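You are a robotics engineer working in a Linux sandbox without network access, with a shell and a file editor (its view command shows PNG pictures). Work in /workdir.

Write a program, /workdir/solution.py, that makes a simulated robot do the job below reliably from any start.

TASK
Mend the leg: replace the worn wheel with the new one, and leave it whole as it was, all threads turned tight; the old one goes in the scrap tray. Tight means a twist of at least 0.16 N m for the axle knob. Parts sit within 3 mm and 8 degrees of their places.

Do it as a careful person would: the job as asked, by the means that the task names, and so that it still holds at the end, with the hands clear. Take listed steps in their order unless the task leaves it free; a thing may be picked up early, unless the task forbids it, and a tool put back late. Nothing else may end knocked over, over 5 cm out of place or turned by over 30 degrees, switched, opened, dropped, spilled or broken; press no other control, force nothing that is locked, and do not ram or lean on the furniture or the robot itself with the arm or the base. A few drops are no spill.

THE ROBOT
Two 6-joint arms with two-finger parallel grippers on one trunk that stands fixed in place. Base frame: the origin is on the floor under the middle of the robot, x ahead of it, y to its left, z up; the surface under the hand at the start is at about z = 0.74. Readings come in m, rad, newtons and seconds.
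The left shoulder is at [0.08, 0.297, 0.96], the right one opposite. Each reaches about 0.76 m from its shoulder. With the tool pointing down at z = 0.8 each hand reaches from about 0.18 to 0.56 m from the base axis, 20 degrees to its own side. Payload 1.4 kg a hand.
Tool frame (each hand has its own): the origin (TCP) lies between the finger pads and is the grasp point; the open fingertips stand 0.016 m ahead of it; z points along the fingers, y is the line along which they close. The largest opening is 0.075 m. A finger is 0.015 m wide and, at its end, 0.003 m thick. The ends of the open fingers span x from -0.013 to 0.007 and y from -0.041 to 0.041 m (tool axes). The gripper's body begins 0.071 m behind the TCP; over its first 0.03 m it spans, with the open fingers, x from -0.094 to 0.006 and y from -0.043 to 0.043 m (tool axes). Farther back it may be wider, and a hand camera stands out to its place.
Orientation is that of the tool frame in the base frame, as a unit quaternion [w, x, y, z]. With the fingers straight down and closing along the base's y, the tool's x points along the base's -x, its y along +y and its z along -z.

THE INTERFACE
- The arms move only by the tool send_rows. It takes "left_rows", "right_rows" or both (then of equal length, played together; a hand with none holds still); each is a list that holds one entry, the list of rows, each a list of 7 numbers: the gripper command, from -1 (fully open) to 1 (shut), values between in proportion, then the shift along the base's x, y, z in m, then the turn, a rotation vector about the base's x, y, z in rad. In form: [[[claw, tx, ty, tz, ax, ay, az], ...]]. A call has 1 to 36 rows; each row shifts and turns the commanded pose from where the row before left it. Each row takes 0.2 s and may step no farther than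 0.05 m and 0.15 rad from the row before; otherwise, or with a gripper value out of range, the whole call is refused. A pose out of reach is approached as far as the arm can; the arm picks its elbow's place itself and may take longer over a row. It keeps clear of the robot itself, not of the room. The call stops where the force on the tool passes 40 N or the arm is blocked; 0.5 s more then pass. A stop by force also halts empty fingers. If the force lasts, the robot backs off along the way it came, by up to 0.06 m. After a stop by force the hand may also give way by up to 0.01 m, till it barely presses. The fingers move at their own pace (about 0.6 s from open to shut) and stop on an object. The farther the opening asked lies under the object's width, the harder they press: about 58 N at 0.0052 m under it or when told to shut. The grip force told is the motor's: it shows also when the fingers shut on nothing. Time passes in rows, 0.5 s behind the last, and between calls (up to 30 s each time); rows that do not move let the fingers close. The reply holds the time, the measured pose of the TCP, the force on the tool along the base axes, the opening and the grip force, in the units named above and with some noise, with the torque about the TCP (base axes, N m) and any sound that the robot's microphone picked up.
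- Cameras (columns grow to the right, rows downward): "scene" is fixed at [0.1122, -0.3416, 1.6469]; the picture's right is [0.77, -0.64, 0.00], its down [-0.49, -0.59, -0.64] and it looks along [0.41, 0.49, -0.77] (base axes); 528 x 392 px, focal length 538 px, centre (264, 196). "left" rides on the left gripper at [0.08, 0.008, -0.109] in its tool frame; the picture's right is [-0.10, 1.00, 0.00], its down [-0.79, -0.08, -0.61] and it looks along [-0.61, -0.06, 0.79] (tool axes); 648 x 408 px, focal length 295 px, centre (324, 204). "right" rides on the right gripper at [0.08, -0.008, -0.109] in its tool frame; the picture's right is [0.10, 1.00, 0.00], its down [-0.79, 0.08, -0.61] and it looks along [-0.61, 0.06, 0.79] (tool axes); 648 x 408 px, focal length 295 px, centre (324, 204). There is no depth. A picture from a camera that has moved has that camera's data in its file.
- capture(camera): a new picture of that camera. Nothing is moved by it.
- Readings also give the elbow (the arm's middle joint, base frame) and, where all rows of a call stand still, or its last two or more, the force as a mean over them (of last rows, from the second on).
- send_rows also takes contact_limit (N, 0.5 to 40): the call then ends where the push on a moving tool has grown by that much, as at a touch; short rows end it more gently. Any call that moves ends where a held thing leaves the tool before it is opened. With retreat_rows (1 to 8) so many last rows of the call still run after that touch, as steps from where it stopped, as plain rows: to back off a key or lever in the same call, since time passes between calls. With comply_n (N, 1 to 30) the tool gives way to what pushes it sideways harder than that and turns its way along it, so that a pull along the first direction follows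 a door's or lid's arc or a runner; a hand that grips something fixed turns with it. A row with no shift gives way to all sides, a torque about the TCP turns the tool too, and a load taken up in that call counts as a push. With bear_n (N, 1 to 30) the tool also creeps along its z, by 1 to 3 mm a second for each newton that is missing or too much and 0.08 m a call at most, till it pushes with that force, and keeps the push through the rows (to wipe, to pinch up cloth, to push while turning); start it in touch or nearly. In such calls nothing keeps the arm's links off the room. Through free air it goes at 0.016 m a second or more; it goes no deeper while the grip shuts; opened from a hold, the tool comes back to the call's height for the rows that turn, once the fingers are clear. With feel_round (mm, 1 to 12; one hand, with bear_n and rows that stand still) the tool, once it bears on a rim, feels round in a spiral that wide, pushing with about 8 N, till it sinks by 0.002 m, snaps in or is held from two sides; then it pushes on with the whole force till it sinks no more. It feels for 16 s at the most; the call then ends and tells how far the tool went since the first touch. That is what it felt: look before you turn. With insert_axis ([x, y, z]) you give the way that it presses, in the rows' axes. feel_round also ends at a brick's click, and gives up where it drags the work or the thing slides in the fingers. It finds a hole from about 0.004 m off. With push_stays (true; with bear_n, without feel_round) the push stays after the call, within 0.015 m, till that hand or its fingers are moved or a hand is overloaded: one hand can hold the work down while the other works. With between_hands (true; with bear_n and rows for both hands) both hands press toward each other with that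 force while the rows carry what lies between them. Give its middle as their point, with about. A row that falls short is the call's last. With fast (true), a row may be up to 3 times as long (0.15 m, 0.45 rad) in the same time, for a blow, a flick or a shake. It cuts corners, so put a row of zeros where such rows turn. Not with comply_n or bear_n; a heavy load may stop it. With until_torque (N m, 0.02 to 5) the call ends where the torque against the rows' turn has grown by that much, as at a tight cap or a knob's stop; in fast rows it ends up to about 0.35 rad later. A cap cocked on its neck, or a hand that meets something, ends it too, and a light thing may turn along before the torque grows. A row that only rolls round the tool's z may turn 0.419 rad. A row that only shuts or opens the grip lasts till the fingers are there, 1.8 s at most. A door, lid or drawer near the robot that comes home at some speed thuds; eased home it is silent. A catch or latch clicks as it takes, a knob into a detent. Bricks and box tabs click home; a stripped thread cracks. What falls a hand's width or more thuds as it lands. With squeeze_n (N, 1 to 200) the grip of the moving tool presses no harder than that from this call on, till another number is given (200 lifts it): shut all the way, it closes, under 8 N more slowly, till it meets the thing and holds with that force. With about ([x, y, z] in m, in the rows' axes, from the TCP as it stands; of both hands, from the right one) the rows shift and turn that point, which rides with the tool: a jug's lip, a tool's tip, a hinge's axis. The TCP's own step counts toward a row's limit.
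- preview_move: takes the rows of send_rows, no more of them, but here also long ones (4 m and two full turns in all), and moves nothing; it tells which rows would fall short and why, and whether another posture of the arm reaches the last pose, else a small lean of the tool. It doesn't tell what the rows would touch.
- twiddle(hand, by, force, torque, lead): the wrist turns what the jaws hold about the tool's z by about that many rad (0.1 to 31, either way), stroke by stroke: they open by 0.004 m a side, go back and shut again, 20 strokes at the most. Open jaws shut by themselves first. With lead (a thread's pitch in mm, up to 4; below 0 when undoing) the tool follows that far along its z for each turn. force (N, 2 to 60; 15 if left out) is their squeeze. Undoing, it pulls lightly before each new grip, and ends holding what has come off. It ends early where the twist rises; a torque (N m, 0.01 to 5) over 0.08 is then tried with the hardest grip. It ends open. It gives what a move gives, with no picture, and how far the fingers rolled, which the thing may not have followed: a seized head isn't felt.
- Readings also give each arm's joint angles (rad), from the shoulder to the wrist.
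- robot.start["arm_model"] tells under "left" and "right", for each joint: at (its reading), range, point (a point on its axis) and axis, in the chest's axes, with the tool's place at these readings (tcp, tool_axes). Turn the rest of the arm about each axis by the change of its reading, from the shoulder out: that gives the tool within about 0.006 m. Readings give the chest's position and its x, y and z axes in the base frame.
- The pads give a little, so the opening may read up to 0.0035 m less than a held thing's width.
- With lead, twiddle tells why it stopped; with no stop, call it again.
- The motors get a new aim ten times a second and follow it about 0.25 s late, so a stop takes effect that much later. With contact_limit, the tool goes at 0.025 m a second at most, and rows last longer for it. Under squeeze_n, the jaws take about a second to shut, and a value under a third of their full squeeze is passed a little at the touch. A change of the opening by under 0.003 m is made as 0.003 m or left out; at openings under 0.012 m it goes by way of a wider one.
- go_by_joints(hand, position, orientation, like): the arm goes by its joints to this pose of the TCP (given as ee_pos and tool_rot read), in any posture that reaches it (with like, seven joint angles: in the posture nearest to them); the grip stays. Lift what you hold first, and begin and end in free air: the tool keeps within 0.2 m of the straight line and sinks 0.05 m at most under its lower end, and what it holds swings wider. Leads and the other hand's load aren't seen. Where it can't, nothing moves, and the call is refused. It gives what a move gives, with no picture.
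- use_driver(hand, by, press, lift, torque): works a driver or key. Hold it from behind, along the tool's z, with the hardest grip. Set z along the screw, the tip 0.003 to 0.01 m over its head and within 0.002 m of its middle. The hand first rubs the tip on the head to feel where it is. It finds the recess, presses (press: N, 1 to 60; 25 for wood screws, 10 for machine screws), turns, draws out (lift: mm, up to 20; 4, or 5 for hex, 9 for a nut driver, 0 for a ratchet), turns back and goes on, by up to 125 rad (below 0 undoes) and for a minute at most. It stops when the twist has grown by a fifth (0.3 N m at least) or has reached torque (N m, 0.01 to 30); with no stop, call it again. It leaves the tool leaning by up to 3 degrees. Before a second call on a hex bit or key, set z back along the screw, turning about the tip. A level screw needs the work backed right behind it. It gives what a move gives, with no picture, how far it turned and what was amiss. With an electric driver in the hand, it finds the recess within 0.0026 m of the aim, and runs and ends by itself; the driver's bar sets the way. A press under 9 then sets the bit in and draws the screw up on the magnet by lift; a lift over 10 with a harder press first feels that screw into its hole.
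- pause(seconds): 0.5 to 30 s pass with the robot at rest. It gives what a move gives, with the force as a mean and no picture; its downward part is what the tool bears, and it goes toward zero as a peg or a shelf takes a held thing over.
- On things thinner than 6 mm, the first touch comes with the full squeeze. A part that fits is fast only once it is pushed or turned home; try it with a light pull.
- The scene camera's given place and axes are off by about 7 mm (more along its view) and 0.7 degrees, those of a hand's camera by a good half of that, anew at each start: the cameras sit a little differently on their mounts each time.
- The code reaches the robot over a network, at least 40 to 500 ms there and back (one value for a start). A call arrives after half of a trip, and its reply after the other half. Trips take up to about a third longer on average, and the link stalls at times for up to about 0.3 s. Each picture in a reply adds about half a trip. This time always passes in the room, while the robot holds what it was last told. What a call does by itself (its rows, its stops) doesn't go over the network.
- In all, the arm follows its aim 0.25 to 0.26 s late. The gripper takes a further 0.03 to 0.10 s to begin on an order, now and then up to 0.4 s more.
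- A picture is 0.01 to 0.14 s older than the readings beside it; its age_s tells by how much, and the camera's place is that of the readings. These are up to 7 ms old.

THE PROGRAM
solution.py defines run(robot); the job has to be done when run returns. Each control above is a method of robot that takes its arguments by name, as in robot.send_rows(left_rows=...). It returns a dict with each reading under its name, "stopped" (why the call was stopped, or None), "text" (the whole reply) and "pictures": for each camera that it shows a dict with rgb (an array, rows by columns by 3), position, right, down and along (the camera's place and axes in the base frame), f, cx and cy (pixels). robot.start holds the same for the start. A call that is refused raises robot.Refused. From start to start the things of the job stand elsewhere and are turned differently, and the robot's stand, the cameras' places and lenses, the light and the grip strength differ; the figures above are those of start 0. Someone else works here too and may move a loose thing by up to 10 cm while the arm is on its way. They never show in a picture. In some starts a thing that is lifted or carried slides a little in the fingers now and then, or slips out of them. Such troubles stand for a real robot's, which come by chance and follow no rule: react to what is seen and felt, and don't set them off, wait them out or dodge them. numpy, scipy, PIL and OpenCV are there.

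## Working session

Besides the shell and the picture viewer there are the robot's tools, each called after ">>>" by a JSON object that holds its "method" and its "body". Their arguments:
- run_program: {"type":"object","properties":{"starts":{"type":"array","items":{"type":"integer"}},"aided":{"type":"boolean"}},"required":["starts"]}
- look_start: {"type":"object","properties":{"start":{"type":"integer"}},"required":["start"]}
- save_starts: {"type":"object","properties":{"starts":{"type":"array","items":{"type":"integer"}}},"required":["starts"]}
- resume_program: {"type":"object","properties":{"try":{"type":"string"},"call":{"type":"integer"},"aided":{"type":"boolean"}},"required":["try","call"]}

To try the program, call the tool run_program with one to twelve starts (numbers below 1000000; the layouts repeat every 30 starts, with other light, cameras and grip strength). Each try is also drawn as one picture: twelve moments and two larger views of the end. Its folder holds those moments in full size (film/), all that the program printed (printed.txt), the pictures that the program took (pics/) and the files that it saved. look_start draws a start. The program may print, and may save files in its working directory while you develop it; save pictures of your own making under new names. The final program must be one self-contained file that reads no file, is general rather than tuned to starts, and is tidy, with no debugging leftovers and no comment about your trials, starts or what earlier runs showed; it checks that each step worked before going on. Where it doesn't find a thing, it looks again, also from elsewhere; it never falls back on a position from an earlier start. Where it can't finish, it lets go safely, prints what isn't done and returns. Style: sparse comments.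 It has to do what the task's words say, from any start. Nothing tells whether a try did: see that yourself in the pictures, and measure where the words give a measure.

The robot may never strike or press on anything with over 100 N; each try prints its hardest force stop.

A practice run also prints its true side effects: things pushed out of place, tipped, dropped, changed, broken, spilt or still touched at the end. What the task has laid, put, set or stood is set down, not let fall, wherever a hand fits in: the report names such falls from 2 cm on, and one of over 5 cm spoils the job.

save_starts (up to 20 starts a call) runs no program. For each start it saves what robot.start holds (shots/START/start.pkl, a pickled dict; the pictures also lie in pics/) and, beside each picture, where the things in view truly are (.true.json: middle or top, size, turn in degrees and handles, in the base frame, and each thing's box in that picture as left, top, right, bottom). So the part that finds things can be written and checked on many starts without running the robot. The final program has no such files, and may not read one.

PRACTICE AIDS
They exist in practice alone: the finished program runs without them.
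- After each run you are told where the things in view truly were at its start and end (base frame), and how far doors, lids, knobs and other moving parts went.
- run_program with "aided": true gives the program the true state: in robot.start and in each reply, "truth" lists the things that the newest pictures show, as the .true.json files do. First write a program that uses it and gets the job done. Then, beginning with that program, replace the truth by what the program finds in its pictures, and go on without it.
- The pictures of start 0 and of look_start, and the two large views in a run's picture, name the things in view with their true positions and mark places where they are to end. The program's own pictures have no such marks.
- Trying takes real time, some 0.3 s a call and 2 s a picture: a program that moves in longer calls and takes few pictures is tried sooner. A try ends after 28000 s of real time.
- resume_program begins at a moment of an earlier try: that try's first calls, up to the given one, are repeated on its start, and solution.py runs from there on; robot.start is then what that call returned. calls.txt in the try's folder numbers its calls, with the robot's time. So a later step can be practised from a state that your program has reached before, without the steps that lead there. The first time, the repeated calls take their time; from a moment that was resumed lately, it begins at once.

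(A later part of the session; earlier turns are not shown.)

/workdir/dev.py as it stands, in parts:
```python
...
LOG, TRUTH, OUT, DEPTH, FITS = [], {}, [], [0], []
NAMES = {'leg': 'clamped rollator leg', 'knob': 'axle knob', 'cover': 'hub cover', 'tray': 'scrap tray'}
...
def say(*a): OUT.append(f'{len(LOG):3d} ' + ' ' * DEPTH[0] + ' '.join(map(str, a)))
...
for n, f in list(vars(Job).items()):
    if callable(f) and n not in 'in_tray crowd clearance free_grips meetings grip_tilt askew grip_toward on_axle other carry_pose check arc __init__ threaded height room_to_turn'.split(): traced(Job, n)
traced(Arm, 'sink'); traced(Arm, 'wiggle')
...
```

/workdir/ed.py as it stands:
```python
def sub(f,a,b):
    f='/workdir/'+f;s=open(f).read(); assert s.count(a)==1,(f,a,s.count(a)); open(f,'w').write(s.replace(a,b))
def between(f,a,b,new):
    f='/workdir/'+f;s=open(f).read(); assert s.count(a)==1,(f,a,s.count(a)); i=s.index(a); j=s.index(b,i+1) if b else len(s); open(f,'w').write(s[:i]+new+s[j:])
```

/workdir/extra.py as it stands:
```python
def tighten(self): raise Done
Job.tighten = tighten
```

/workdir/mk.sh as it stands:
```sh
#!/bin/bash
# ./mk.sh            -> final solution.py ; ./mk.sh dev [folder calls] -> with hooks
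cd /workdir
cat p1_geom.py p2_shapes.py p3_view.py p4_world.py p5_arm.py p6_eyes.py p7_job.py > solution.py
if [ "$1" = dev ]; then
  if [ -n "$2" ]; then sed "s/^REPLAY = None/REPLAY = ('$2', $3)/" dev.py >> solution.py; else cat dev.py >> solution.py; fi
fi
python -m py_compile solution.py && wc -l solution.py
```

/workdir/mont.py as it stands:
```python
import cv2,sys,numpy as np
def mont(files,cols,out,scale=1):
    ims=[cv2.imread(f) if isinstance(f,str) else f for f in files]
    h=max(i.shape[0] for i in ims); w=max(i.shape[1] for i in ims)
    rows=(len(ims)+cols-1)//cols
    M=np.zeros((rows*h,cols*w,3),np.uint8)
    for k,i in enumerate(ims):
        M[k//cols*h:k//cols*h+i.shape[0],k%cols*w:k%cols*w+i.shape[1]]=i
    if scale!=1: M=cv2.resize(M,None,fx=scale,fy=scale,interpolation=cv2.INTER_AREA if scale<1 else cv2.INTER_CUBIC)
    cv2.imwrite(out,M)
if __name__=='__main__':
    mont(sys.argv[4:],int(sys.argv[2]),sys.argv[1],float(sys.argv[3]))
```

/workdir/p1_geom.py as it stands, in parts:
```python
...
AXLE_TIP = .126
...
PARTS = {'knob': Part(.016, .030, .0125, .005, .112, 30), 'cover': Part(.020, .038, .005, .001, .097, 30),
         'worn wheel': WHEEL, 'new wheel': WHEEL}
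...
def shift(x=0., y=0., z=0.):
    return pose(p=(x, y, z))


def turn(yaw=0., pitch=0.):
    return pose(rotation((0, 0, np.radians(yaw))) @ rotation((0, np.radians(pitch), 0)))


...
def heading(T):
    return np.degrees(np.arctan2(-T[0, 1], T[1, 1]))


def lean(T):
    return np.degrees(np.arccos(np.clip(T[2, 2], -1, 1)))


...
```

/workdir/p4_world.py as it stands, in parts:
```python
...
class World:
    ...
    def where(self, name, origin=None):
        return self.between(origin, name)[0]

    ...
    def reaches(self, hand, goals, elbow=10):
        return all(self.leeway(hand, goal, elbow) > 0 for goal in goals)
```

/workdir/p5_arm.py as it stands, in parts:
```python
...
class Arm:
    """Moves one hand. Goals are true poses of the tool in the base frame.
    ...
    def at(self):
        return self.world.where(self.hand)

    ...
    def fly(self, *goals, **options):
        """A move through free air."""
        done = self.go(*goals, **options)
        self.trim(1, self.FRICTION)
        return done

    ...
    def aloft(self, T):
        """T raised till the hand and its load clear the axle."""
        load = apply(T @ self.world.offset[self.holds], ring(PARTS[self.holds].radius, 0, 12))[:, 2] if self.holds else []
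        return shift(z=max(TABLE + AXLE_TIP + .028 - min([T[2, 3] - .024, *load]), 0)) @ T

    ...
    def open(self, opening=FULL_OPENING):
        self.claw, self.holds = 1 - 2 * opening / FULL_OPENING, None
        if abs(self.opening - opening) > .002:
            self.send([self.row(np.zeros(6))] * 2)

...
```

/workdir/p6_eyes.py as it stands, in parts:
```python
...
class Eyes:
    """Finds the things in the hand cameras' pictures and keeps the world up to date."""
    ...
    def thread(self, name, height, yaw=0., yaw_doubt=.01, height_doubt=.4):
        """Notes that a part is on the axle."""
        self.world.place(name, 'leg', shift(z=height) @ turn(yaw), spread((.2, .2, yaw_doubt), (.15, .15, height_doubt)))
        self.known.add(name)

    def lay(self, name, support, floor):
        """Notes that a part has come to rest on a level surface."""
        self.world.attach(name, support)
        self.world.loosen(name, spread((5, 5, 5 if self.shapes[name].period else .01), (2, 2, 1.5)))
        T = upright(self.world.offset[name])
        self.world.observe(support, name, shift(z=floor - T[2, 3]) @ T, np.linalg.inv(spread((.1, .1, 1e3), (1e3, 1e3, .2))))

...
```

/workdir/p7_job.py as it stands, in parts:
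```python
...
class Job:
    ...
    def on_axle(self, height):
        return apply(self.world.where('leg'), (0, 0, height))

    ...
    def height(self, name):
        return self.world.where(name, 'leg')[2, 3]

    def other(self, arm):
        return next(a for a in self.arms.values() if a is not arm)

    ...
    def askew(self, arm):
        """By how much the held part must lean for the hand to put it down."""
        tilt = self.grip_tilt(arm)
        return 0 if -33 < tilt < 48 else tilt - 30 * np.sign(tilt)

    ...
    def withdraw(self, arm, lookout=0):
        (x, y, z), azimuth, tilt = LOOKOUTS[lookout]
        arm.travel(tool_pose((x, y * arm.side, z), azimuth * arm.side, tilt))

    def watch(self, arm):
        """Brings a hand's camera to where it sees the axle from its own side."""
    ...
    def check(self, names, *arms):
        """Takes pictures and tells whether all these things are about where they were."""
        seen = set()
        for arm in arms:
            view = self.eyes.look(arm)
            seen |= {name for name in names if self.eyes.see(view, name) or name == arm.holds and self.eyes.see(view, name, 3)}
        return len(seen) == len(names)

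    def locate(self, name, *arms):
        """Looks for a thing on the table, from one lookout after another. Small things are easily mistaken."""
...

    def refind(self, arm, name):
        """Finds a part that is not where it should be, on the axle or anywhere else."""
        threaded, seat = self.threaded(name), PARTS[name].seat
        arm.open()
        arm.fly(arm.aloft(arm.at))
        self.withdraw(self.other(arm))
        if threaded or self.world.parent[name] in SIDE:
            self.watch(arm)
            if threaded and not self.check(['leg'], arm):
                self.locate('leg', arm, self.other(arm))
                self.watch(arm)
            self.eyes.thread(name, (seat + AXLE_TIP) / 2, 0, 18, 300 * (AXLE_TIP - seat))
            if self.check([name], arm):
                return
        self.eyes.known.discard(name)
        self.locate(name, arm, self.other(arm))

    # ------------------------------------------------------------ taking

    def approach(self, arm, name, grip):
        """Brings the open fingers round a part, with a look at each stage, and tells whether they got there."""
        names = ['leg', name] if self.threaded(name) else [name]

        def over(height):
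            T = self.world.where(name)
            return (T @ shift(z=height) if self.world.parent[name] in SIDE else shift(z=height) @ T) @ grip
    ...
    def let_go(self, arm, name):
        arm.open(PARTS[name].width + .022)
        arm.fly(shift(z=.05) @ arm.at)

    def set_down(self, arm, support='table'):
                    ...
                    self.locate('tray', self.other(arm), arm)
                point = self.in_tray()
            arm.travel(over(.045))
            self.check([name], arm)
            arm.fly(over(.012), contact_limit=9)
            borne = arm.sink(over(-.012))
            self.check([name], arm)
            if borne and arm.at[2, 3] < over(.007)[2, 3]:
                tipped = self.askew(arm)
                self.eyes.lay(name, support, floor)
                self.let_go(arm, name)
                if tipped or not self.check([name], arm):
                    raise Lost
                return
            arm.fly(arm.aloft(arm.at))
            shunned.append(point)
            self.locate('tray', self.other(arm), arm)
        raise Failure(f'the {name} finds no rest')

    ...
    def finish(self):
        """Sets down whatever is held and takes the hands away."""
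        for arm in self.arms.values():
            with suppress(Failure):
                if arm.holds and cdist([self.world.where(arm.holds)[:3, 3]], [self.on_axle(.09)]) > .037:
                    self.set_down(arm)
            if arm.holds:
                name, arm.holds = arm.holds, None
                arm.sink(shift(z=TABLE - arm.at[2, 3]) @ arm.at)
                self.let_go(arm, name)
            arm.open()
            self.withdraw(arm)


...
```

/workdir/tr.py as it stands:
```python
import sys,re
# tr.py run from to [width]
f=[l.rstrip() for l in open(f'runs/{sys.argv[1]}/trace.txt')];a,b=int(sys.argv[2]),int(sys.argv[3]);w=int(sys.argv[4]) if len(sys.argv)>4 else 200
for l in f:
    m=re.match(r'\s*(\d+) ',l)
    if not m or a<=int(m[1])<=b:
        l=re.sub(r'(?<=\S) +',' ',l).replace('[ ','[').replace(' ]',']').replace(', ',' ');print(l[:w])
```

```bash
cd /workdir && python tr.py 027_start51 347 392 250; cd runs/027_start51; ls o3[5-7]*.jpg
```

```text
347 r t605 n3 at [340.1 -141.4 760.3] az31.2 lag [-0.1 0.2 -0.3] [0.2 -0.1 0.2] f [-0.6 -0.1 0.3] [0.01 -0.01 0.01] w37.2 {'squeeze_n': 30}
348 r t636 n3 at [337.7 -143.6 790.8] az31.2 lag [-2. -2.7 -4.5] [-0.4 0.5 -0.1] f [0.7 0.6 -2.0] [-0.01 0.07 -0.05] w37.2
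348 turn_over right
351 r t640 n7 at [336.1 -145.2 914.3] az31.2 lag [-1.4 -1.8 -3.7] [-0.3 0.4 0.] f [0.1 0.1 -0.9] [-0.01 -0.01 -0.02] w37.2
352 r t644 n19 at [377.7 -9. 1102.4] az-60.2 lag [1. -0.6 -2.7] [-0.2 0.2 -0.1] f [0.0 0.1 0.9] [0.0 -0.03 -0.02] w37.2
354 see r cover 0.67/49 innov [-0.5 1.5 0.7] [-0.5 0.2 -0.] | in leg [-101.3 -116.7 359.3] lean 89.9 yaw 33.2 inhand [-2.6 0.1 10.7] | true [377. 13. 1088.] tilt 91 yaw 29.0 est [381.2 0.1 1099.] -60.6
354 approach left cover [-0.001 -0.002 0.018]
355 l t648 n2 at [298.2 246.8 1019.5] az-10.2 lag [1.6 -3. 3.1] [-0.2 -1.5 -0.1] f [-0.7 0.1 -0.7] [0.01 -0.01 0.0] w60.0
356 l t652 n17 at [340.6 74.2 1101.5] az-60.1 lag [3.2 -3.3 3.7] [-1.2 -0.8 1.1] f [-0.5 -0.3 0.2] [-0.01 0.0 -0.03] w60.0
358 see l cover 0.72/85 innov [-2.4 -1.4 0.3] [0.3 -1.4 0.1] | in leg [-101.5 -116.5 358.3] lean 90.3 yaw 33.4 inhand [-2.8 -0. 10.9] | true [376. 13. 1088.] tilt 91 yaw 30.0 est [381.8 -0.3 1097.9] -60.5
359 l t656 n3 at [359.6 37.5 1096.7] az-60.6 lag [2.4 -3.7 0.7] [-0.9 -0.3 0.7] f [-0.6 0.0 -0.1] [0.01 0.04 0.05] w60.0
361 see l cover 0.67/79 innov [0.4 0.6 0.5] [-0.8 -0.7 -0.1] | in leg [-101.8 -116.1 358.4] lean 90.3 yaw 33.2 inhand [-2.9 -0. 11.] | true [376. 13. 1088.] tilt 91 yaw 30.0 est [382.4 -0.3 1097.9] -60.7
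362 l t660 n1 at [373.8 11.3 1097.8] az-60.8 lag [1.3 -3.9 1.6] [-1.2 -0.1 0.8] f [-1.1 1.1 -0.4] [0.02 0.09 0.0] w60.0 {'contact_limit': 9}
364 see l cover 0.67/75 innov [0.1 0.6 0.3] [0.2 -0.7 -0.] | in leg [-102. -115.8 358.5] lean 90.4 yaw 33.3 inhand [-2.9 -0. 11.1] | true [376. 13. 1088.] tilt 91 yaw 30.0 est [382.8 -0.4 1097.8] -60.7
365 l t664 n1 at [373.3 10.8 1097.2] az-61.3 lag [1.2 -3.2 1.3] [-0.6 -0.5 0.3] f [-0.1 -0.2 0.4] [-0.05 0.0 0.0] w60.0
366 l t664 n1 at [374.6 14.3 1094.7] az-60.7 lag [1.2 -0.5 -1.1] [0.2 -0.2 0.2] f [-0.5 -0.4 -0.9] [0.01 -0.02 0.05] w60.0
367 l t666 n1 at [373.7 15.7 1095.5] az-61.0 lag [0.2 1. -0.1] [0.3 -0.1 -0.2] f [-0.5 -0.4 0.0] [-0.02 0.01 0.01] w60.0
367 clasp left cover
368 l t668 n3 at [373.6 16. 1097.4] az-61.4 lag [0.3 1.2 1.8] [-0. -0.5 -0.3] f [0.1 0.0 0.2] [0.01 0.0 0.01] w38.8 {'squeeze_n': 30}
369 r t669 n2 at [378.6 -9.9 1101.5] az-60.1 lag [0.6 -0.7 -2.7] [-0.1 -0.1 -0.] f [0.1 -0.1 -0.4] [0.03 0.0 -0.06] w75.0
370 r t671 n3 at [369.9 -64.9 1117.7] az-60.3 lag [-0.2 0.8 -4.2] [-0. 0.6 0.3] f [0.3 0.3 -1.4] [0.02 0.0 -0.01] w75.0
370 withdraw right
371 r t675 n16 at [297.5 -250.1 1014.2] az10.0 lag [0.8 0.4 -1.6] [0.1 0.3 0.] f [0.3 1.3 0.0] [0.0 0.01 -0.02] w75.0
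371 set_down left
371 free_spot left []
373 l t681 n18 at [361.2 102.3 919.5] az-33.5 lag [0.3 1. 1.3] [-0.2 0. -0.] f [-1.6 2.4 0.3] [0.0 0.01 -0.04] w38.8
374 l t683 n6 at [360.8 100.8 807.] az-33.9 lag [1. 0.5 4.4] [-0.4 -0.2 -0.2] f [-0.2 0.8 1.2] [0.04 0.03 0.01] w38.8
376 see l cover 0.80/84 innov [0.1 0.3 0.1] [0.7 -0.9 -0.] | in leg [-200.6 -142.8 48.8] lean 1.4 yaw 1.5 inhand [2.8 0.1 18.4] | true [355. 109. 788.] tilt 2 yaw 95.0 est [361.9 100.4 788.3] -92.3
377 l t688 n1 at [359.1 102.4 772.5] az-33.9 lag [-0.8 2.1 3.] [-0.4 -0.1 -0.2] f [0.2 -0.9 0.1] [-0.03 0.04 -0.02] w38.8 {'contact_limit': 9}
377 sink [0.36 0.1 0.746]
378 l t688 n1 at [359.1 102. 768.3] az-33.9 lag [-0.7 1.9 -0.3] [-0.4 -0.1 -0.2] f [-0.6 1.0 -0.4] [0.04 0.01 0.01] w38.8
379 l t689 n1 at [359.2 102. 764.1] az-33.9 lag [-0.7 1.9 -0.5] [-0.4 -0.1 -0.2] f [-0.3 0.3 1.3] [-0.01 0.03 -0.04] w38.8
380 l t690 n1 at [359.4 102.1 759.3] az-33.7 lag [-0.4 2.1 -1.2] [-0.2 0.1 -0.] f [-2.5 1.5 2.5] [0.02 -0.01 0.02] w38.8
381 l t691 n1 at [358.9 101.2 759.4] az-33.9 lag [-0.9 1. 3.] [-0.3 0.2 -0.2] f [-0.4 1.2 2.9] [0.04 0.07 -0.01] w38.8
382 l t692 n1 at [358.7 100.9 759.] az-34.0 lag [-1.1 0.8 6.6] [-0.2 0.1 -0.3] f [-0.9 1.8 7.0] [-0.09 0.03 -0.06] w38.8
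383 l t693 n1 at [358.9 101. 759.6] az-34.0 lag [-0.9 0.9 0.] [-0.2 0. -0.3] f [-0.1 0.0 0.2] [0.01 0.03 0.02] w38.8
384 see l cover 0.77/79 innov [0.1 -0.1 -0.1] [-1. 0.2 0.] | in leg [-200.7 -145. 1.2] lean 0.3 yaw 1.5 inhand [2.8 0.1 18.5] | true [353. 110. 740.] tilt 0 yaw 95.0 est [359.7 100.7 740.7] -92.4
384 let_go left cover
385 l t695 n2 at [359.4 100.7 758.6] az-34.0 lag [-0.5 0.9 -0.6] [-0.3 -0.1 -0.3] f [-0.3 -0.3 0.6] [-0.01 0.04 -0.04] w60.0
386 l t697 n3 at [359.1 101.6 803.3] az-34.0 lag [-0.1 1.2 -5.2] [0.2 0.3 0.1] f [0.2 -0.7 -1.6] [-0.04 -0.02 0.0] w60.0
388 see l cover 0.72/88 innov [-0.8 0. 0.6] [-0. -0. -0.] | in leg [-201.4 -144.9 -0.3] lean 0.1 yaw 1.4 | true [353. 110. 740.] tilt 0 yaw 95.0 est [360.1 101. 739.3] -92.5
388 plan cover [0.491 -0.11 0.836]
388 -> right 18 66
388 withdraw left
389 l t701 n6 at [359.1 101.7 914.7] az-34.5 lag [0.1 1.1 -3.2] [0.1 0.5 -0.3] f [-1.4 0.7 -0.7] [-0.02 -0.03 0.0] w60.0
390 l t704 n9 at [297. 252.4 1013.7] az-10.5 lag [0.1 2.1 -1.9] [0. 0.4 -0.4] f [-0.3 -1.3 -1.5] [-0.03 -0.04 -0.01] w60.0
390 take right cover
390 grasp right cover
391 approach right cover [0.003 -0.002 0.018]
392 r t707 n2 at [297.1 -250.4 1014.2] az10.2 lag [0.4 0.3 -1.6] [0. 0.3 0.3] f [-0.7 -0.7 0.2] [0.04 0.03 0.01] w60.0
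o354.jpg
o358.jpg
o361.jpg
o364.jpg
o376.jpg
```

```bash
cd /workdir/runs/027_start51; python ../../mont.py /tmp/m.jpg 2 0.5 o354.jpg o358.jpg o361.jpg o364.jpg
```

```text
(no output)
```

View /tmp/m.jpg

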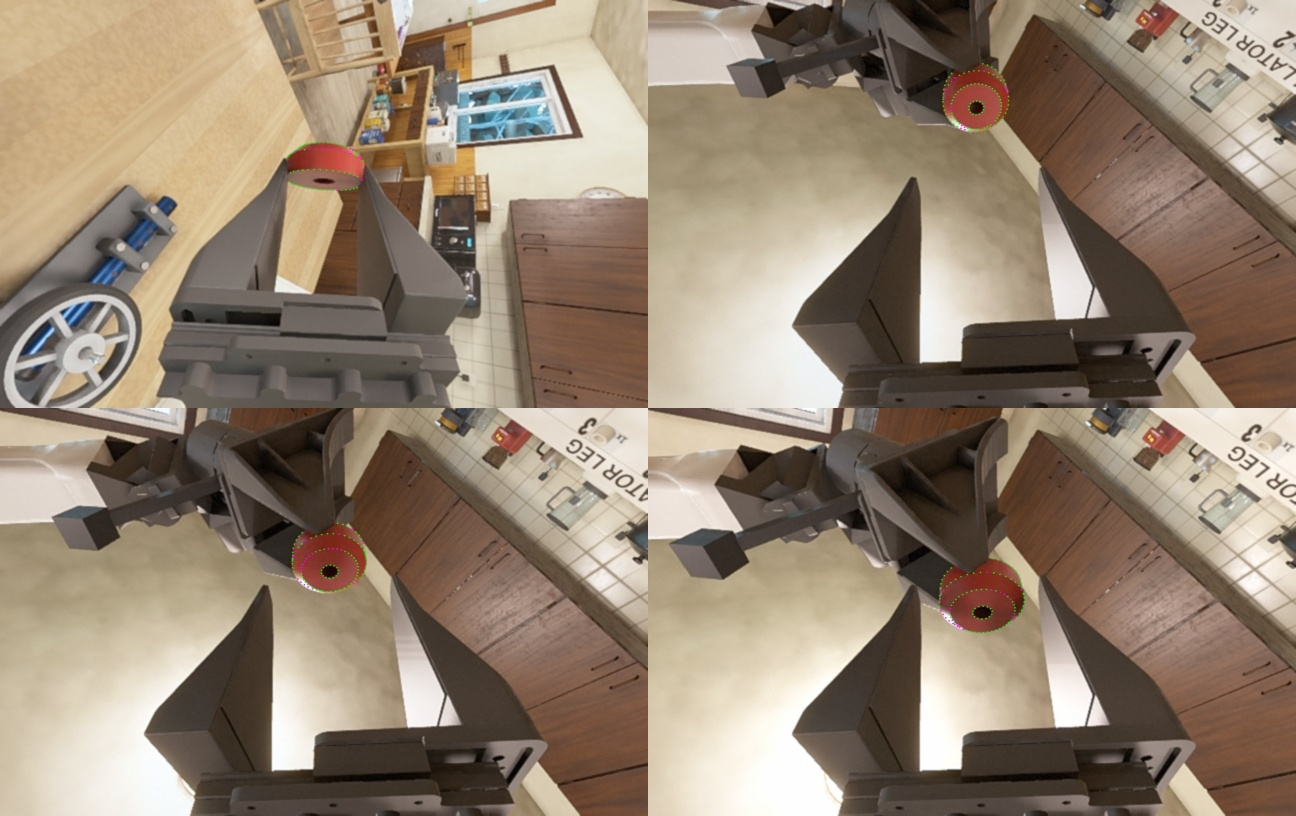

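```bash
cd /workdir && python - <<'E'
from ed import *
sub('p6_eyes.py','''        """Notes that a part has come to rest on a level surface."""''','''        """Notes that a part stands on a level surface."""''')
sub('p7_job.py','''                tipped = self.askew(arm)
                self.eyes.lay(name, support, floor)
                self.let_go(arm, name)
''','''                tipped = self.askew(arm)
                if not tipped:
                    self.eyes.lay(name, support, floor)
                self.let_go(arm, name)
''')
between('p7_job.py','    def refind(self, arm, name):','    # ------------------------------------------------------------ taking','''    def refind(self, arm, name):
        """Finds a part that is not where it should be, on the axle or anywhere else."""
        threaded, seat, by_axle = self.threaded(name), PARTS[name].seat, self.off_axle(name) < .04
        self.eyes.known.discard(name)
        arm.open()
        arm.fly(arm.aloft(arm.at))
        self.withdraw(self.other(arm))
        if by_axle:
            self.watch(arm)
            if threaded and not self.check(['leg'], arm):
                self.locate('leg', arm, self.other(arm))
                self.watch(arm)
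            self.eyes.thread(name, (seat + AXLE_TIP) / 2, 0, 18, 300 * (AXLE_TIP - seat))
            if self.check([name], arm):
                return
            self.eyes.known.discard(name)
        self.locate(name, arm, self.other(arm))

''')
sub('p7_job.py','''    def other(self, arm):''','''    def off_axle(self, name):
        return np.hypot(*self.world.where(name, 'leg')[:2, 3])

    def other(self, arm):''')
sub('p7_job.py',"if arm.holds and cdist([self.world.where(arm.holds)[:3, 3]], [self.on_axle(.09)]) > .037:","if arm.holds and (self.off_axle(arm.holds) > .01 or self.height(arm.holds) > AXLE_TIP):")
E
sed -i "s/free_grips meetings/off_axle free_grips meetings/" dev.py
cat > extra_drop.py <<'E'
RNG = np.random.default_rng(); DROP = {'at': None, 'n': {}}
FROM, PDROP, NMAX, WHAT = 0, .6, 2, ('knob', 'cover', 'worn wheel', 'new wheel')
_send, _refind = Arm.send, Job.refind
_hand_over = Eyes.hand_over
def hand_over(self, name, hand):
    _hand_over(self, name, hand)
    ok = len(LOG) > FROM and name in WHAT and DROP['n'].get(name, 0) < NMAX and RNG.random() < PDROP
    DROP['at'] = RNG.integers(2, 30) if ok else None
Eyes.hand_over = hand_over
def send(self, rows, **k):
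    if self.holds and DROP['at'] is not None:
        if DROP['at'] < len(rows):
            n = DROP['at']; DROP['at'] = None; name = self.holds; DROP['n'][name] = DROP['n'].get(name, 0) + 1
            if n: _send(self, rows[:n])
            self.aim = self.reading; T = self.at; spun = False
            if 'wheel' not in name and T[2, 3] > .9 and RNG.random() < .75:
                G = shift(*T[:3, 3]) @ shift(z=.02) @ turn(heading(T), 180 - RNG.uniform(50, 65))
                if self.world.reaches(self.hand, [G]): self.fly(G); spun = True
            self.holds = None; _send(self, [[-.3] + [0.] * 6] * 2 + [[1.] + [0.] * 6] * 4)
            DROP['where'] = np.round(1e3 * self.at[:3, 3]), spun
            if spun: self.fly(T)
            raise Lost
        DROP['at'] -= len(rows)
    return _send(self, rows, **k)
Arm.send = send
def refind(self, arm, name):
    c = len(LOG)
    try: _refind(self, arm, name)
    finally:
        t = TRUTH[NAMES.get(name, name)]; T = self.world.where(name)
        say('FOUND', c, name, 'from', DROP.pop('where', None), 'true', t['centre'], t['tilt'], 'stale' if t['call'] < c else '', 'est', np.round(1e3 * T[:3, 3]), round(lean(T)), self.world.parent[name], name in self.eyes.known)
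Job.refind = refind
E
cp extra_drop.py extra.py; ./mk.sh dev
```

```text
1568 solution.py
```

>>> {"method": "run_program", "body": {"starts": [30,31,34,36,37,38], "aided": true}}

```text
start 30: the program ran to its end; ended at 1015 s after 474 calls; force stops 0; side effects: leg wheel worn was dropped, not set down; picture: runs/028_start30/film.png
truly, at the start (base frame, m): clamped rollator leg middle [0.492, 0.121, 0.803], turned -100.0 degrees; new wheel middle [0.565, 0.387, 0.76], turned -115.0 degrees; hub cover middle [0.48, 0.055, 0.844], turned -100.0 degrees; axle knob middle [0.48, 0.055, 0.862], turned -100.0 degrees; worn wheel middle [0.48, 0.055, 0.817], turned -100.0 degrees; leg scrap top [0.561, -0.167, 0.744], turned -83.0 degrees; scrap tray middle [0.561, -0.167, 0.754], turned -83.0 degrees
truly, at the end (base frame, m): clamped rollator leg middle [0.492, 0.121, 0.803], turned -100.0 degrees; axle spacer middle [0.48, 0.055, 0.791], turned -100.0 degrees; new wheel middle [0.529, 0.118, 0.784], turned -121.0 degrees; hub cover middle [0.277, 0.04, 0.747], turned -122.0 degrees; axle knob middle [0.318, 0.142, 0.749], turned -93.0 degrees; worn wheel middle [0.552, -0.159, 0.764], turned 173.0 degrees; leg scrap top [0.559, -0.167, 0.744], turned -82.0 degrees; scrap tray middle [0.559, -0.167, 0.754], turned -82.0 degrees
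Stopped: the new wheel does not get to the leg. Not done: put the new wheel on, put the cover back, screw the knob on tight, make sure that the worn wheel is still in the tray.
calls 474 pics 102 misses 71

start 31: the program ran to its end; ended at 1022 s after 628 calls; force stops 0; side effects: none; picture: runs/028_start31/film.png
truly, at the start (base frame, m): clamped rollator leg middle [0.429, 0.032, 0.803], turned -67.0 degrees; new wheel middle [0.546, 0.288, 0.76], turned -104.0 degrees; hub cover middle [0.456, -0.03, 0.844], turned -67.0 degrees; axle knob middle [0.456, -0.03, 0.862], turned -67.0 degrees; worn wheel middle [0.456, -0.03, 0.817], turned -67.0 degrees; leg scrap top [0.552, -0.233, 0.744], turned -99.0 degrees; scrap tray middle [0.552, -0.233, 0.754], turned -99.0 degrees
truly, at the end (base frame, m): clamped rollator leg middle [0.429, 0.032, 0.803], turned -67.0 degrees; new wheel middle [0.455, -0.029, 0.817], turned -142.0 degrees; hub cover middle [0.456, -0.029, 0.844], turned -74.0 degrees; axle knob middle [0.456, -0.03, 0.862], turned -152.0 degrees; worn wheel middle [0.546, -0.235, 0.764], turned -74.0 degrees; leg scrap top [0.552, -0.234, 0.744], turned -99.0 degrees; scrap tray middle [0.552, -0.234, 0.754], turned -99.0 degrees
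calls 628 pics 124 misses 26

start 34: the program ran to its end; ended at 1110 s after 604 calls; force stops 0; side effects: leg wheel worn was dropped, not set down; picture: runs/028_start34/film.png
truly, at the start (base frame, m): clamped rollator leg middle [0.43, 0.009, 0.803], turned -111.0 degrees; new wheel middle [0.511, 0.271, 0.76], turned -104.0 degrees; hub cover middle [0.406, -0.054, 0.844], turned -111.0 degrees; axle knob middle [0.406, -0.054, 0.862], turned -111.0 degrees; worn wheel middle [0.406, -0.054, 0.817], turned -111.0 degrees; leg scrap top [0.479, -0.248, 0.744], turned -101.0 degrees; scrap tray middle [0.479, -0.248, 0.754], turned -101.0 degrees
truly, at the end (base frame, m): clamped rollator leg middle [0.43, 0.009, 0.803], turned -111.0 degrees; new wheel middle [0.406, -0.054, 0.817], turned -150.0 degrees; hub cover middle [0.406, -0.054, 0.844], turned -110.0 degrees; axle knob middle [0.406, -0.054, 0.862], turned -45.0 degrees; worn wheel middle [0.472, -0.25, 0.764], turned -141.0 degrees; leg scrap top [0.479, -0.248, 0.744], turned -101.0 degrees; scrap tray middle [0.479, -0.248, 0.754], turned -101.0 degrees
calls 604 pics 116 misses 9

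start 36: the program ran to its end; ended at 1392 s after 624 calls; force stops 0; side effects: none; picture: runs/028_start36/film.png
truly, at the start (base frame, m): clamped rollator leg middle [0.346, -0.003, 0.803], turned -48.0 degrees; new wheel middle [0.406, 0.264, 0.76], turned -94.0 degrees; hub cover middle [0.392, -0.053, 0.844], turned -48.0 degrees; axle knob middle [0.392, -0.053, 0.862], turned -48.0 degrees; worn wheel middle [0.392, -0.053, 0.817], turned -48.0 degrees; leg scrap top [0.452, -0.257, 0.744], turned -99.0 degrees; scrap tray middle [0.452, -0.257, 0.754], turned -99.0 degrees
truly, at the end (base frame, m): 
Stopped: the cover does not get to the leg. Not done: put the cover back, screw the knob on tight, make sure that the worn wheel is still in the tray.
calls 624 pics 125 misses 109

start 37: the program ran to its end; ended at 1119 s after 702 calls; force stops 0; side effects: none; picture: runs/028_start37/film.png
truly, at the start (base frame, m): clamped rollator leg middle [0.445, -0.074, 0.803], turned -131.0 degrees; new wheel middle [0.515, 0.168, 0.76], turned -108.0 degrees; hub cover middle [0.4, -0.124, 0.844], turned -131.0 degrees; axle knob middle [0.4, -0.124, 0.862], turned -131.0 degrees; worn wheel middle [0.4, -0.124, 0.817], turned -131.0 degrees; leg scrap top [0.491, -0.348, 0.744], turned -88.0 degrees; scrap tray middle [0.491, -0.348, 0.754], turned -88.0 degrees
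truly, at the end (base frame, m): clamped rollator leg middle [0.445, -0.074, 0.803], turned -131.0 degrees; new wheel middle [0.401, -0.124, 0.817], turned -149.0 degrees; hub cover middle [0.401, -0.125, 0.844], turned -121.0 degrees; axle knob middle [0.401, -0.124, 0.862], turned 146.0 degrees; worn wheel middle [0.49, -0.35, 0.764], turned -165.0 degrees; leg scrap top [0.491, -0.348, 0.744], turned -88.0 degrees; scrap tray middle [0.491, -0.348, 0.754], turned -88.0 degrees
calls 702 pics 136 misses 27

start 38: the program ran to its end; ended at 1280 s after 704 calls; force stops 0; side effects: leg wheel worn was dropped, not set down; leg wheel was dropped, not set down; picture: runs/028_start38/film.png
truly, at the start (base frame, m): clamped rollator leg middle [0.444, 0.026, 0.803], turned -122.0 degrees; new wheel middle [0.522, 0.278, 0.76], turned -105.0 degrees; hub cover middle [0.408, -0.031, 0.844], turned -122.0 degrees; axle knob middle [0.408, -0.031, 0.862], turned -122.0 degrees; worn wheel middle [0.408, -0.031, 0.817], turned -122.0 degrees; leg scrap top [0.543, -0.269, 0.744], turned -91.0 degrees; scrap tray middle [0.543, -0.269, 0.754], turned -91.0 degrees
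truly, at the end (base frame, m): clamped rollator leg middle [0.444, 0.026, 0.803], turned -122.0 degrees; new wheel middle [0.409, -0.032, 0.817], turned 69.0 degrees; hub cover middle [0.409, -0.031, 0.844], turned -122.0 degrees; axle knob middle [0.409, -0.031, 0.862], turned -140.0 degrees; worn wheel middle [0.548, -0.269, 0.764], turned -91.0 degrees; leg scrap top [0.543, -0.269, 0.744], turned -91.0 degrees; scrap tray middle [0.543, -0.269, 0.754], turned -91.0 degrees
calls 704 pics 129 misses 21
```

```bash
cd /workdir; for s in 30 31 34 36 37 38; do echo == $s; grep -h "FOUND\|turn_over\|Trace" runs/028_start$s/trace.txt | sed 's/  */ /g; s/array//; s/\. / /g' | cut -c1-190; done
```

```text
== 30
185 FOUND 179 cover from (([ 279., 24., 758.]), False) true [0.279, 0.022, 0.747] 0 est [ 281 24 740.] 0 table True
248 FOUND 239 worn wheel from (([ 552., -170., 936.]), False) true [0.553, -0.167, 0.764] 0 est [ 556 -171 740.] 0 table True
279 FOUND 272 worn wheel from (([ 555., -164., 845.]), False) true [0.545, -0.165, 0.764] 0 est [ 548 -167 741.] 0 table True
344 FOUND 337 new wheel from (([ 500., 130., 948.]), False) true [0.529, 0.118, 0.784] 37 est [ 478 76 762.] 45 table True
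351 FOUND 344 new wheel from None true [0.529, 0.118, 0.784] 37 est [ 417 123 808.] 46 table True
375 FOUND 351 new wheel from None true [0.529, 0.118, 0.784] 37 est [ 519 121 768.] 37 table True
404 FOUND 376 new wheel from None true [0.529, 0.118, 0.784] 37 est [ 519 121 768.] 37 table True
410 FOUND 405 new wheel from None true [0.529, 0.118, 0.784] 37 est [ 493 75 749.] 43 table True
442 FOUND 411 new wheel from None true [0.529, 0.118, 0.784] 37 est [ 520 121 767.] 37 table True
469 FOUND 442 new wheel from None true [0.529, 0.118, 0.784] 37 est [ 520 121 767.] 36 table True
473 FOUND 470 new wheel from None true [0.529, 0.118, 0.784] 37 est [ 498 86 739.] 42 table True
== 31
213 FOUND 207 worn wheel from (([ 547., -234., 803.]), False) true [0.546, -0.234, 0.764] 0 est [ 550 -235 740.] 0 table True
342 FOUND 336 cover from (([453., -26., 898.]), False) true [0.456, -0.03, 0.844] 0 est [455 -25 836.] 0 leg True
452 FOUND 412 knob from (([421., -57., 933.]), True) true [0.437, -0.057, 0.833] 12 est [438 -50 820.] 12 table True
== 34
220 FOUND 215 worn wheel from (([ 461., -233., 942.]), False) true [0.468, -0.231, 0.764] 0 est [ 464 -233 741.] 0 table True
396 FOUND 387 knob from (([ 302., -178., 936.]), True) true [0.457, 0.217, 0.749] 0 est [ 464 211 740.] 0 table True
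434 FOUND 428 knob from (([403., -55., 891.]), False) true [0.406, -0.054, 0.869] 0 est [406 -59 859.] 0 leg True
== 36
160 FOUND 149 knob from (([ 349., -109., 915.]), False) true [0.347, -0.152, 0.749] 180 est [ 346 -152 732.] 2 table True
412 FOUND 377 cover from (([ 327., -224., 939.]), True) true [0.392, -0.053, 0.844] 0 stale est [ 493 -334 777.] 44 table True
426 FOUND 419 cover from None true [0.392, -0.053, 0.844] 0 stale est [ 478 -330 743.] 179 table True
466 FOUND 432 cover from None true [0.392, -0.053, 0.844] 0 stale est [ 389 -192 753.] 116 table True
507 FOUND 472 cover from None true [0.392, -0.053, 0.844] 0 stale est [ 392 -191 749.] 117 table True
550 FOUND 514 cover from None true [0.392, -0.053, 0.844] 0 stale est [ 394 -190 744.] 117 table True
594 FOUND 557 cover from None true [0.392, -0.053, 0.844] 0 stale est [ 493 -334 777.] 43 table True
609 FOUND 601 cover from None true [0.392, -0.053, 0.844] 0 stale est [ 477 -329 743.] 180 table True
622 FOUND 615 cover from None true [0.392, -0.053, 0.844] 0 stale est [ 477 -330 743.] 180 table True
== 37
320 FOUND 314 cover from (([ 391., -127., 898.]), False) true [0.401, -0.125, 0.844] 0 est [ 394 -126 838.] 0 leg True
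364 FOUND 357 cover from (([ 393., -127., 862.]), False) true [0.401, -0.124, 0.844] 0 est [ 395 -126 838.] 0 leg True
433 FOUND 427 knob from (([279., -1., 825.]), False) true [0.285, -0.001, 0.749] 0 est [279 -3 741.] 0 table True
489 FOUND 451 knob from (([275., -1., 856.]), False) true [0.241, -0.039, 0.755] 90 est [227 -38 763.] 91 table True
529 FOUND 523 knob from None true [0.282, -0.01, 0.749] 0 est [276 -12 741.] 0 table True
== 38
231 FOUND 218 worn wheel from (([408., -31., 932.]), False) true [0.398, -0.04, 0.876] 46 est [407 -30 863.] 45 table True
265 FOUND 260 worn wheel from (([ 285., -135., 787.]), False) true [0.285, -0.138, 0.76] 0 est [ 286 -140 740.] 0 table True
289 FOUND 284 worn wheel from None true [0.339, -0.168, 0.76] 0 est [ 338 -169 741.] 0 table True
356 FOUND 344 new wheel from (([ 499., 227., 943.]), False) true [0.328, 0.299, 0.76] 0 est [ 330 300 741.] 0 table True
379 FOUND 374 new wheel from None true [0.406, 0.24, 0.761] 177 est [ 411 241 740.] 0 table True
403 FOUND 397 new wheel from (([ 406., 155., 942.]), False) true [0.401, 0.156, 0.762] 173 est [ 405 153 745.] 7 table True
```

```bash
cd /workdir && python tr.py 028_start36 149 200 200 | grep -v " [lr] t[0-9]" | head -50; python tr.py 028_start30 337 405 220 | grep -v "withdraw\|would fall" | grep -v " [lr] t[0-9]" | head -60
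```

```text
149 >> ['heard: thud']
149 refind right knob
151 withdraw left
152 locate knob right left
152 withdraw right 0
155 MISS r knob
155 MISS r knob 0.53/21
155 withdraw right
155 withdraw left 0
156 MISS l knob
156 MISS l knob 0.57/35
156 withdraw left
156 withdraw right 1
159 MISS r knob
159 see r knob 0.79/50 | in leg [44.3 -98.2 -7.7] lean 2.4 yaw 23.1 | true [347. -152. 740.] tilt 180 yaw 94.0 est [346.1 -152.2 732.2] -24.9
159 withdraw right
160 FOUND 149 knob from (array([349. -109. 915.]) False) true [0.347 -0.152 0.749] 180 est [346. -152. 732.] 2 table True
160 plan knob
160 -> right 8 66
160 withdraw left
160 take right knob
160 grasp right knob
161 approach right knob [-0.003 -0.005 0.022]
166 see r knob 0.72/73 innov [-0.6 0.5 1.] [-0.7 1.6 -1.1] | in leg [43.4 -98.4 -6.7] lean 0.9 yaw 22.2 | true [347. -152. 740.] tilt 180 yaw 94.0 est [345.5 -151.7 733.] -25.8
169 see r knob 0.59/62 innov [0.2 -0.1 0.5] [-0.5 0.2 -0.7] | in leg [43.5 -98.7 -6.6] lean 0.5 yaw 21.8 | true [347. -152. 740.] tilt 180 yaw 94.0 est [345.5 -151.9 733.2] -26.2
172 see r knob 0.57/59 innov [-0.9 0.1 -0.2] [-0.4 0.1 -0.3] | in leg [43.2 -98.5 -6.5] lean 0.3 yaw 21.8 | true [347. -152. 740.] tilt 180 yaw 94.0 est [345.2 -151.5 733.3] -26.3
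176 approach right knob [0.003 -0.005 0.022]
179 see r knob 0.69/67 innov [-0.3 -0.4 -0.2] [-0.1 0. 0.3] | in leg [43.2 -98.8 -6.6] lean 0.3 yaw 21.9 | true [347. -152. 740.] tilt 180 yaw 94.0 est [345. -151.6 733.2] -26.2
182 see r knob 0.61/61 innov [0.5 -0.5 -0.] [-0. 0.2 0.5] | in leg [43.2 -98.9 -6.7] lean 0.2 yaw 22.0 | true [347. -152. 740.] tilt 180 yaw 94.0 est [344.8 -151.9 733.1] -26.1
185 see r knob 0.53/51 innov [0.3 -0.7 -0.] [-0. -0.1 -0.1] | in leg [43.2 -98.9 -6.6] lean 0.3 yaw 22.0 | true [347. -152. 740.] tilt 180 yaw 94.0 est [344.7 -152. 733.1] -26.1
187 clasp right knob
189 set_down right
189 free_spot right []
190 >> right hand would fall short: row 2 3 (row 2: the arm would meet the robot's body; short by 0.059 m and 0.0 rad; no clear posture reaches the last pose from here; it does with the tool turned by
191 >> right hand would fall short: row 2 3 (row 2: the arm would meet the robot's body; short by 0.056 m and 0.0 rad; no clear posture reaches the last pose from here; it does with the tool turned by
192 >> right hand would fall short: row 2 3 (row 2: the arm would meet the robot's body; short by 0.062 m and 0.0 rad; no clear posture reaches the last pose from here; it does with the tool turned by
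193 >> right hand would fall short: row 2 3 (row 2: the arm would meet the robot's body; short by 0.061 m and 0.0 rad; no clear posture reaches the last pose from here; it does with the tool turned by
194 >> right hand would fall short: row 3 (row 3: the arm would meet the robot's body; short by 0.016 m and 0.0 rad; no clear posture reaches the last pose from here; it does with the tool turned by [
195 >> right hand would fall short: row 2 3 (row 2: the arm would meet the robot's body; short by 0.061 m and 0.0 rad; no clear posture reaches the last pose from here; it does with the tool turned by
337 >> ['heard: thud']
337 refind left new wheel
340 locate new wheel left right
343 MISS l new wheel
343 see l new wheel 0.55/149 | in leg [-18. -8.9 21.7] lean 44.9 yaw 142.0 | true [529. 118. 764.] tilt 37 yaw -121.0 est [477.8 75.6 762.2] 42.1
344 FOUND 337 new wheel from (array([500. 130. 948.]) False) true [0.529 0.118 0.784] 37 est [478. 76. 762.] 45 table True
344 plan new wheel [0.484 0.056 0.797]
344 -> left 16 66
344 take left new wheel
344 grasp left new wheel
344 refind left new wheel
345 watch left
348 MISS l new wheel 0.24/77 innov [0.2 -0. 1.1] [0.2 -0.1 0.5]
348 locate new wheel left right
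351 MISS l new wheel
351 see l new wheel 0.54/142 | in leg [-54.3 -76.8 67.7] lean 45.7 yaw 95.9 | true [529. 118. 764.] tilt 37 yaw -121.0 est [417.2 123.2 808.2] -4.0
351 FOUND 344 new wheel from None true [0.529 0.118 0.784] 37 est [417. 123. 808.] 46 table True
351 plan new wheel [0.484 0.056 0.797]
351 -> left 16 66
351 take left new wheel
351 grasp left new wheel
351 refind left new wheel
352 locate new wheel left right
354 MISS l new wheel
354 MISS l new wheel 0.55/116
355 MISS r new wheel
355 MISS r new wheel 0.23/62
358 MISS l new wheel
358 MISS l new wheel 0.53/87
362 MISS r new wheel
362 MISS r new wheel 0.45/68
366 MISS l new wheel
366 MISS l new wheel 0.39/54
370 MISS r new wheel
370 MISS r new wheel 0.45/103
374 MISS l new wheel
374 see l new wheel 0.56/163 | in leg [-70.3 24.1 27.5] lean 36.7 yaw 96.8 | true [529. 118. 764.] tilt 37 yaw -121.0 est [519.4 121.5 767.8] -3.1
375 FOUND 351 new wheel from None true [0.529 0.118 0.784] 37 est [519. 121. 768.] 37 table True
375 plan new wheel [0.484 0.056 0.797]
375 -> left 18 66
376 take left new wheel
376 grasp left new wheel
376 refind left new wheel
378 locate new wheel left right
380 MISS l new wheel
380 MISS l new wheel 0.53/114
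383 MISS r new wheel
383 MISS r new wheel 0.36/76
387 MISS l new wheel
387 MISS l new wheel 0.53/85
391 MISS r new wheel
391 MISS r new wheel 0.36/61
395 MISS l new wheel
395 MISS l new wheel 0.27/69
399 MISS r new wheel
399 MISS r new wheel 0.46/129
403 MISS l new wheel
403 see l new wheel 0.55/157 | in leg [-70.2 24.2 27.4] lean 36.8 yaw 96.8 | true [529. 118. 764.] tilt 37 yaw -121.0 est [519.4 121.4 767.7] -3.1
404 FOUND 376 new wheel from None true [0.529 0.118 0.784] 37 est [519. 121. 768.] 37 table True
404 plan new wheel [0.484 0.056 0.797]
```

View /workdir/runs/028_start36/film.png

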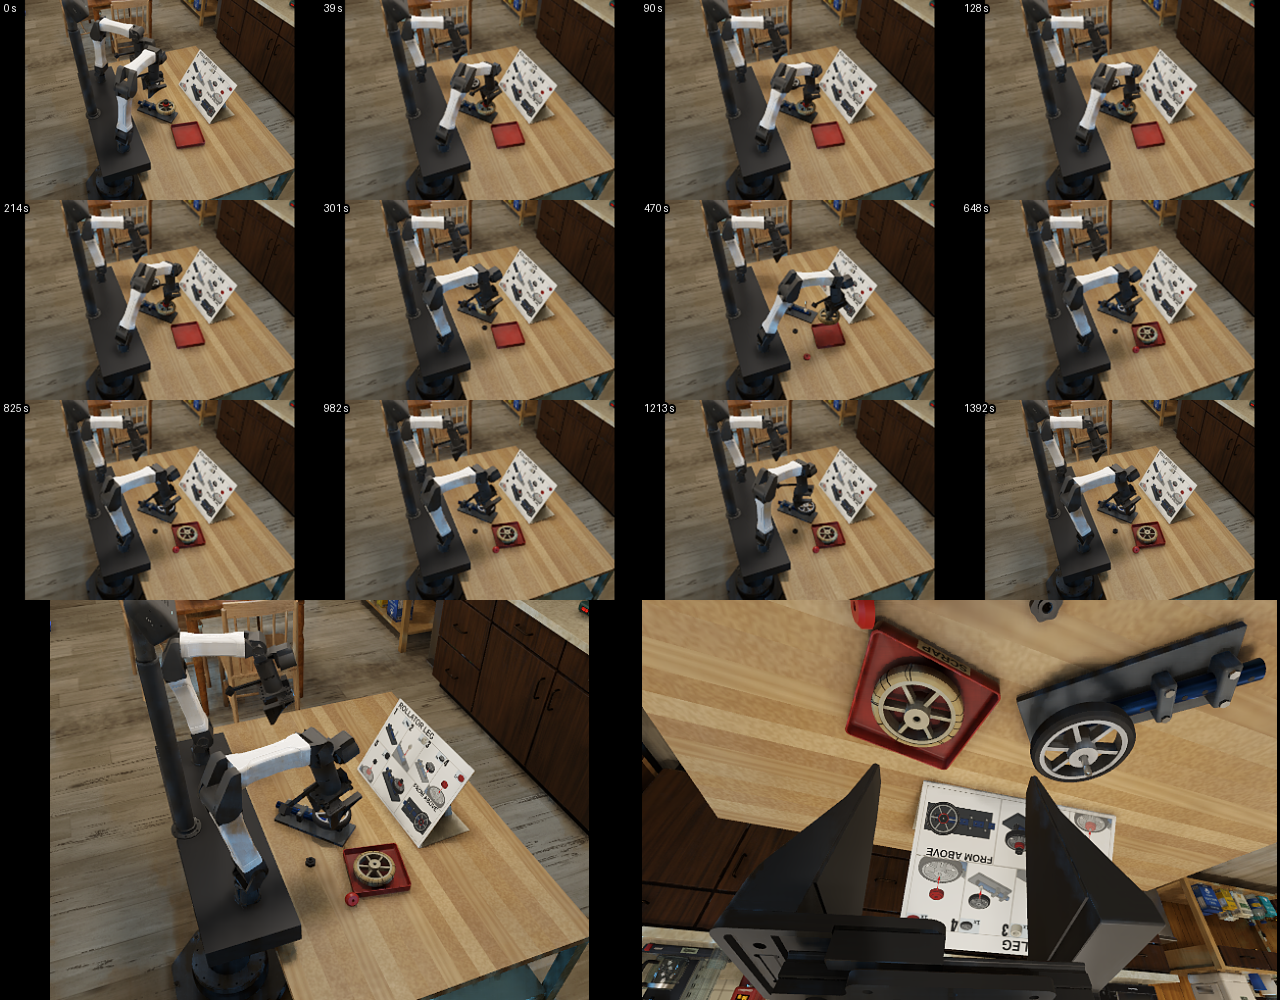

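```bash
cd /workdir/runs/028_start30; python ../../mont.py /tmp/m.jpg 2 0.5 o343.jpg o351.jpg o374.jpg o370.jpg
```

```text
(no output)
```

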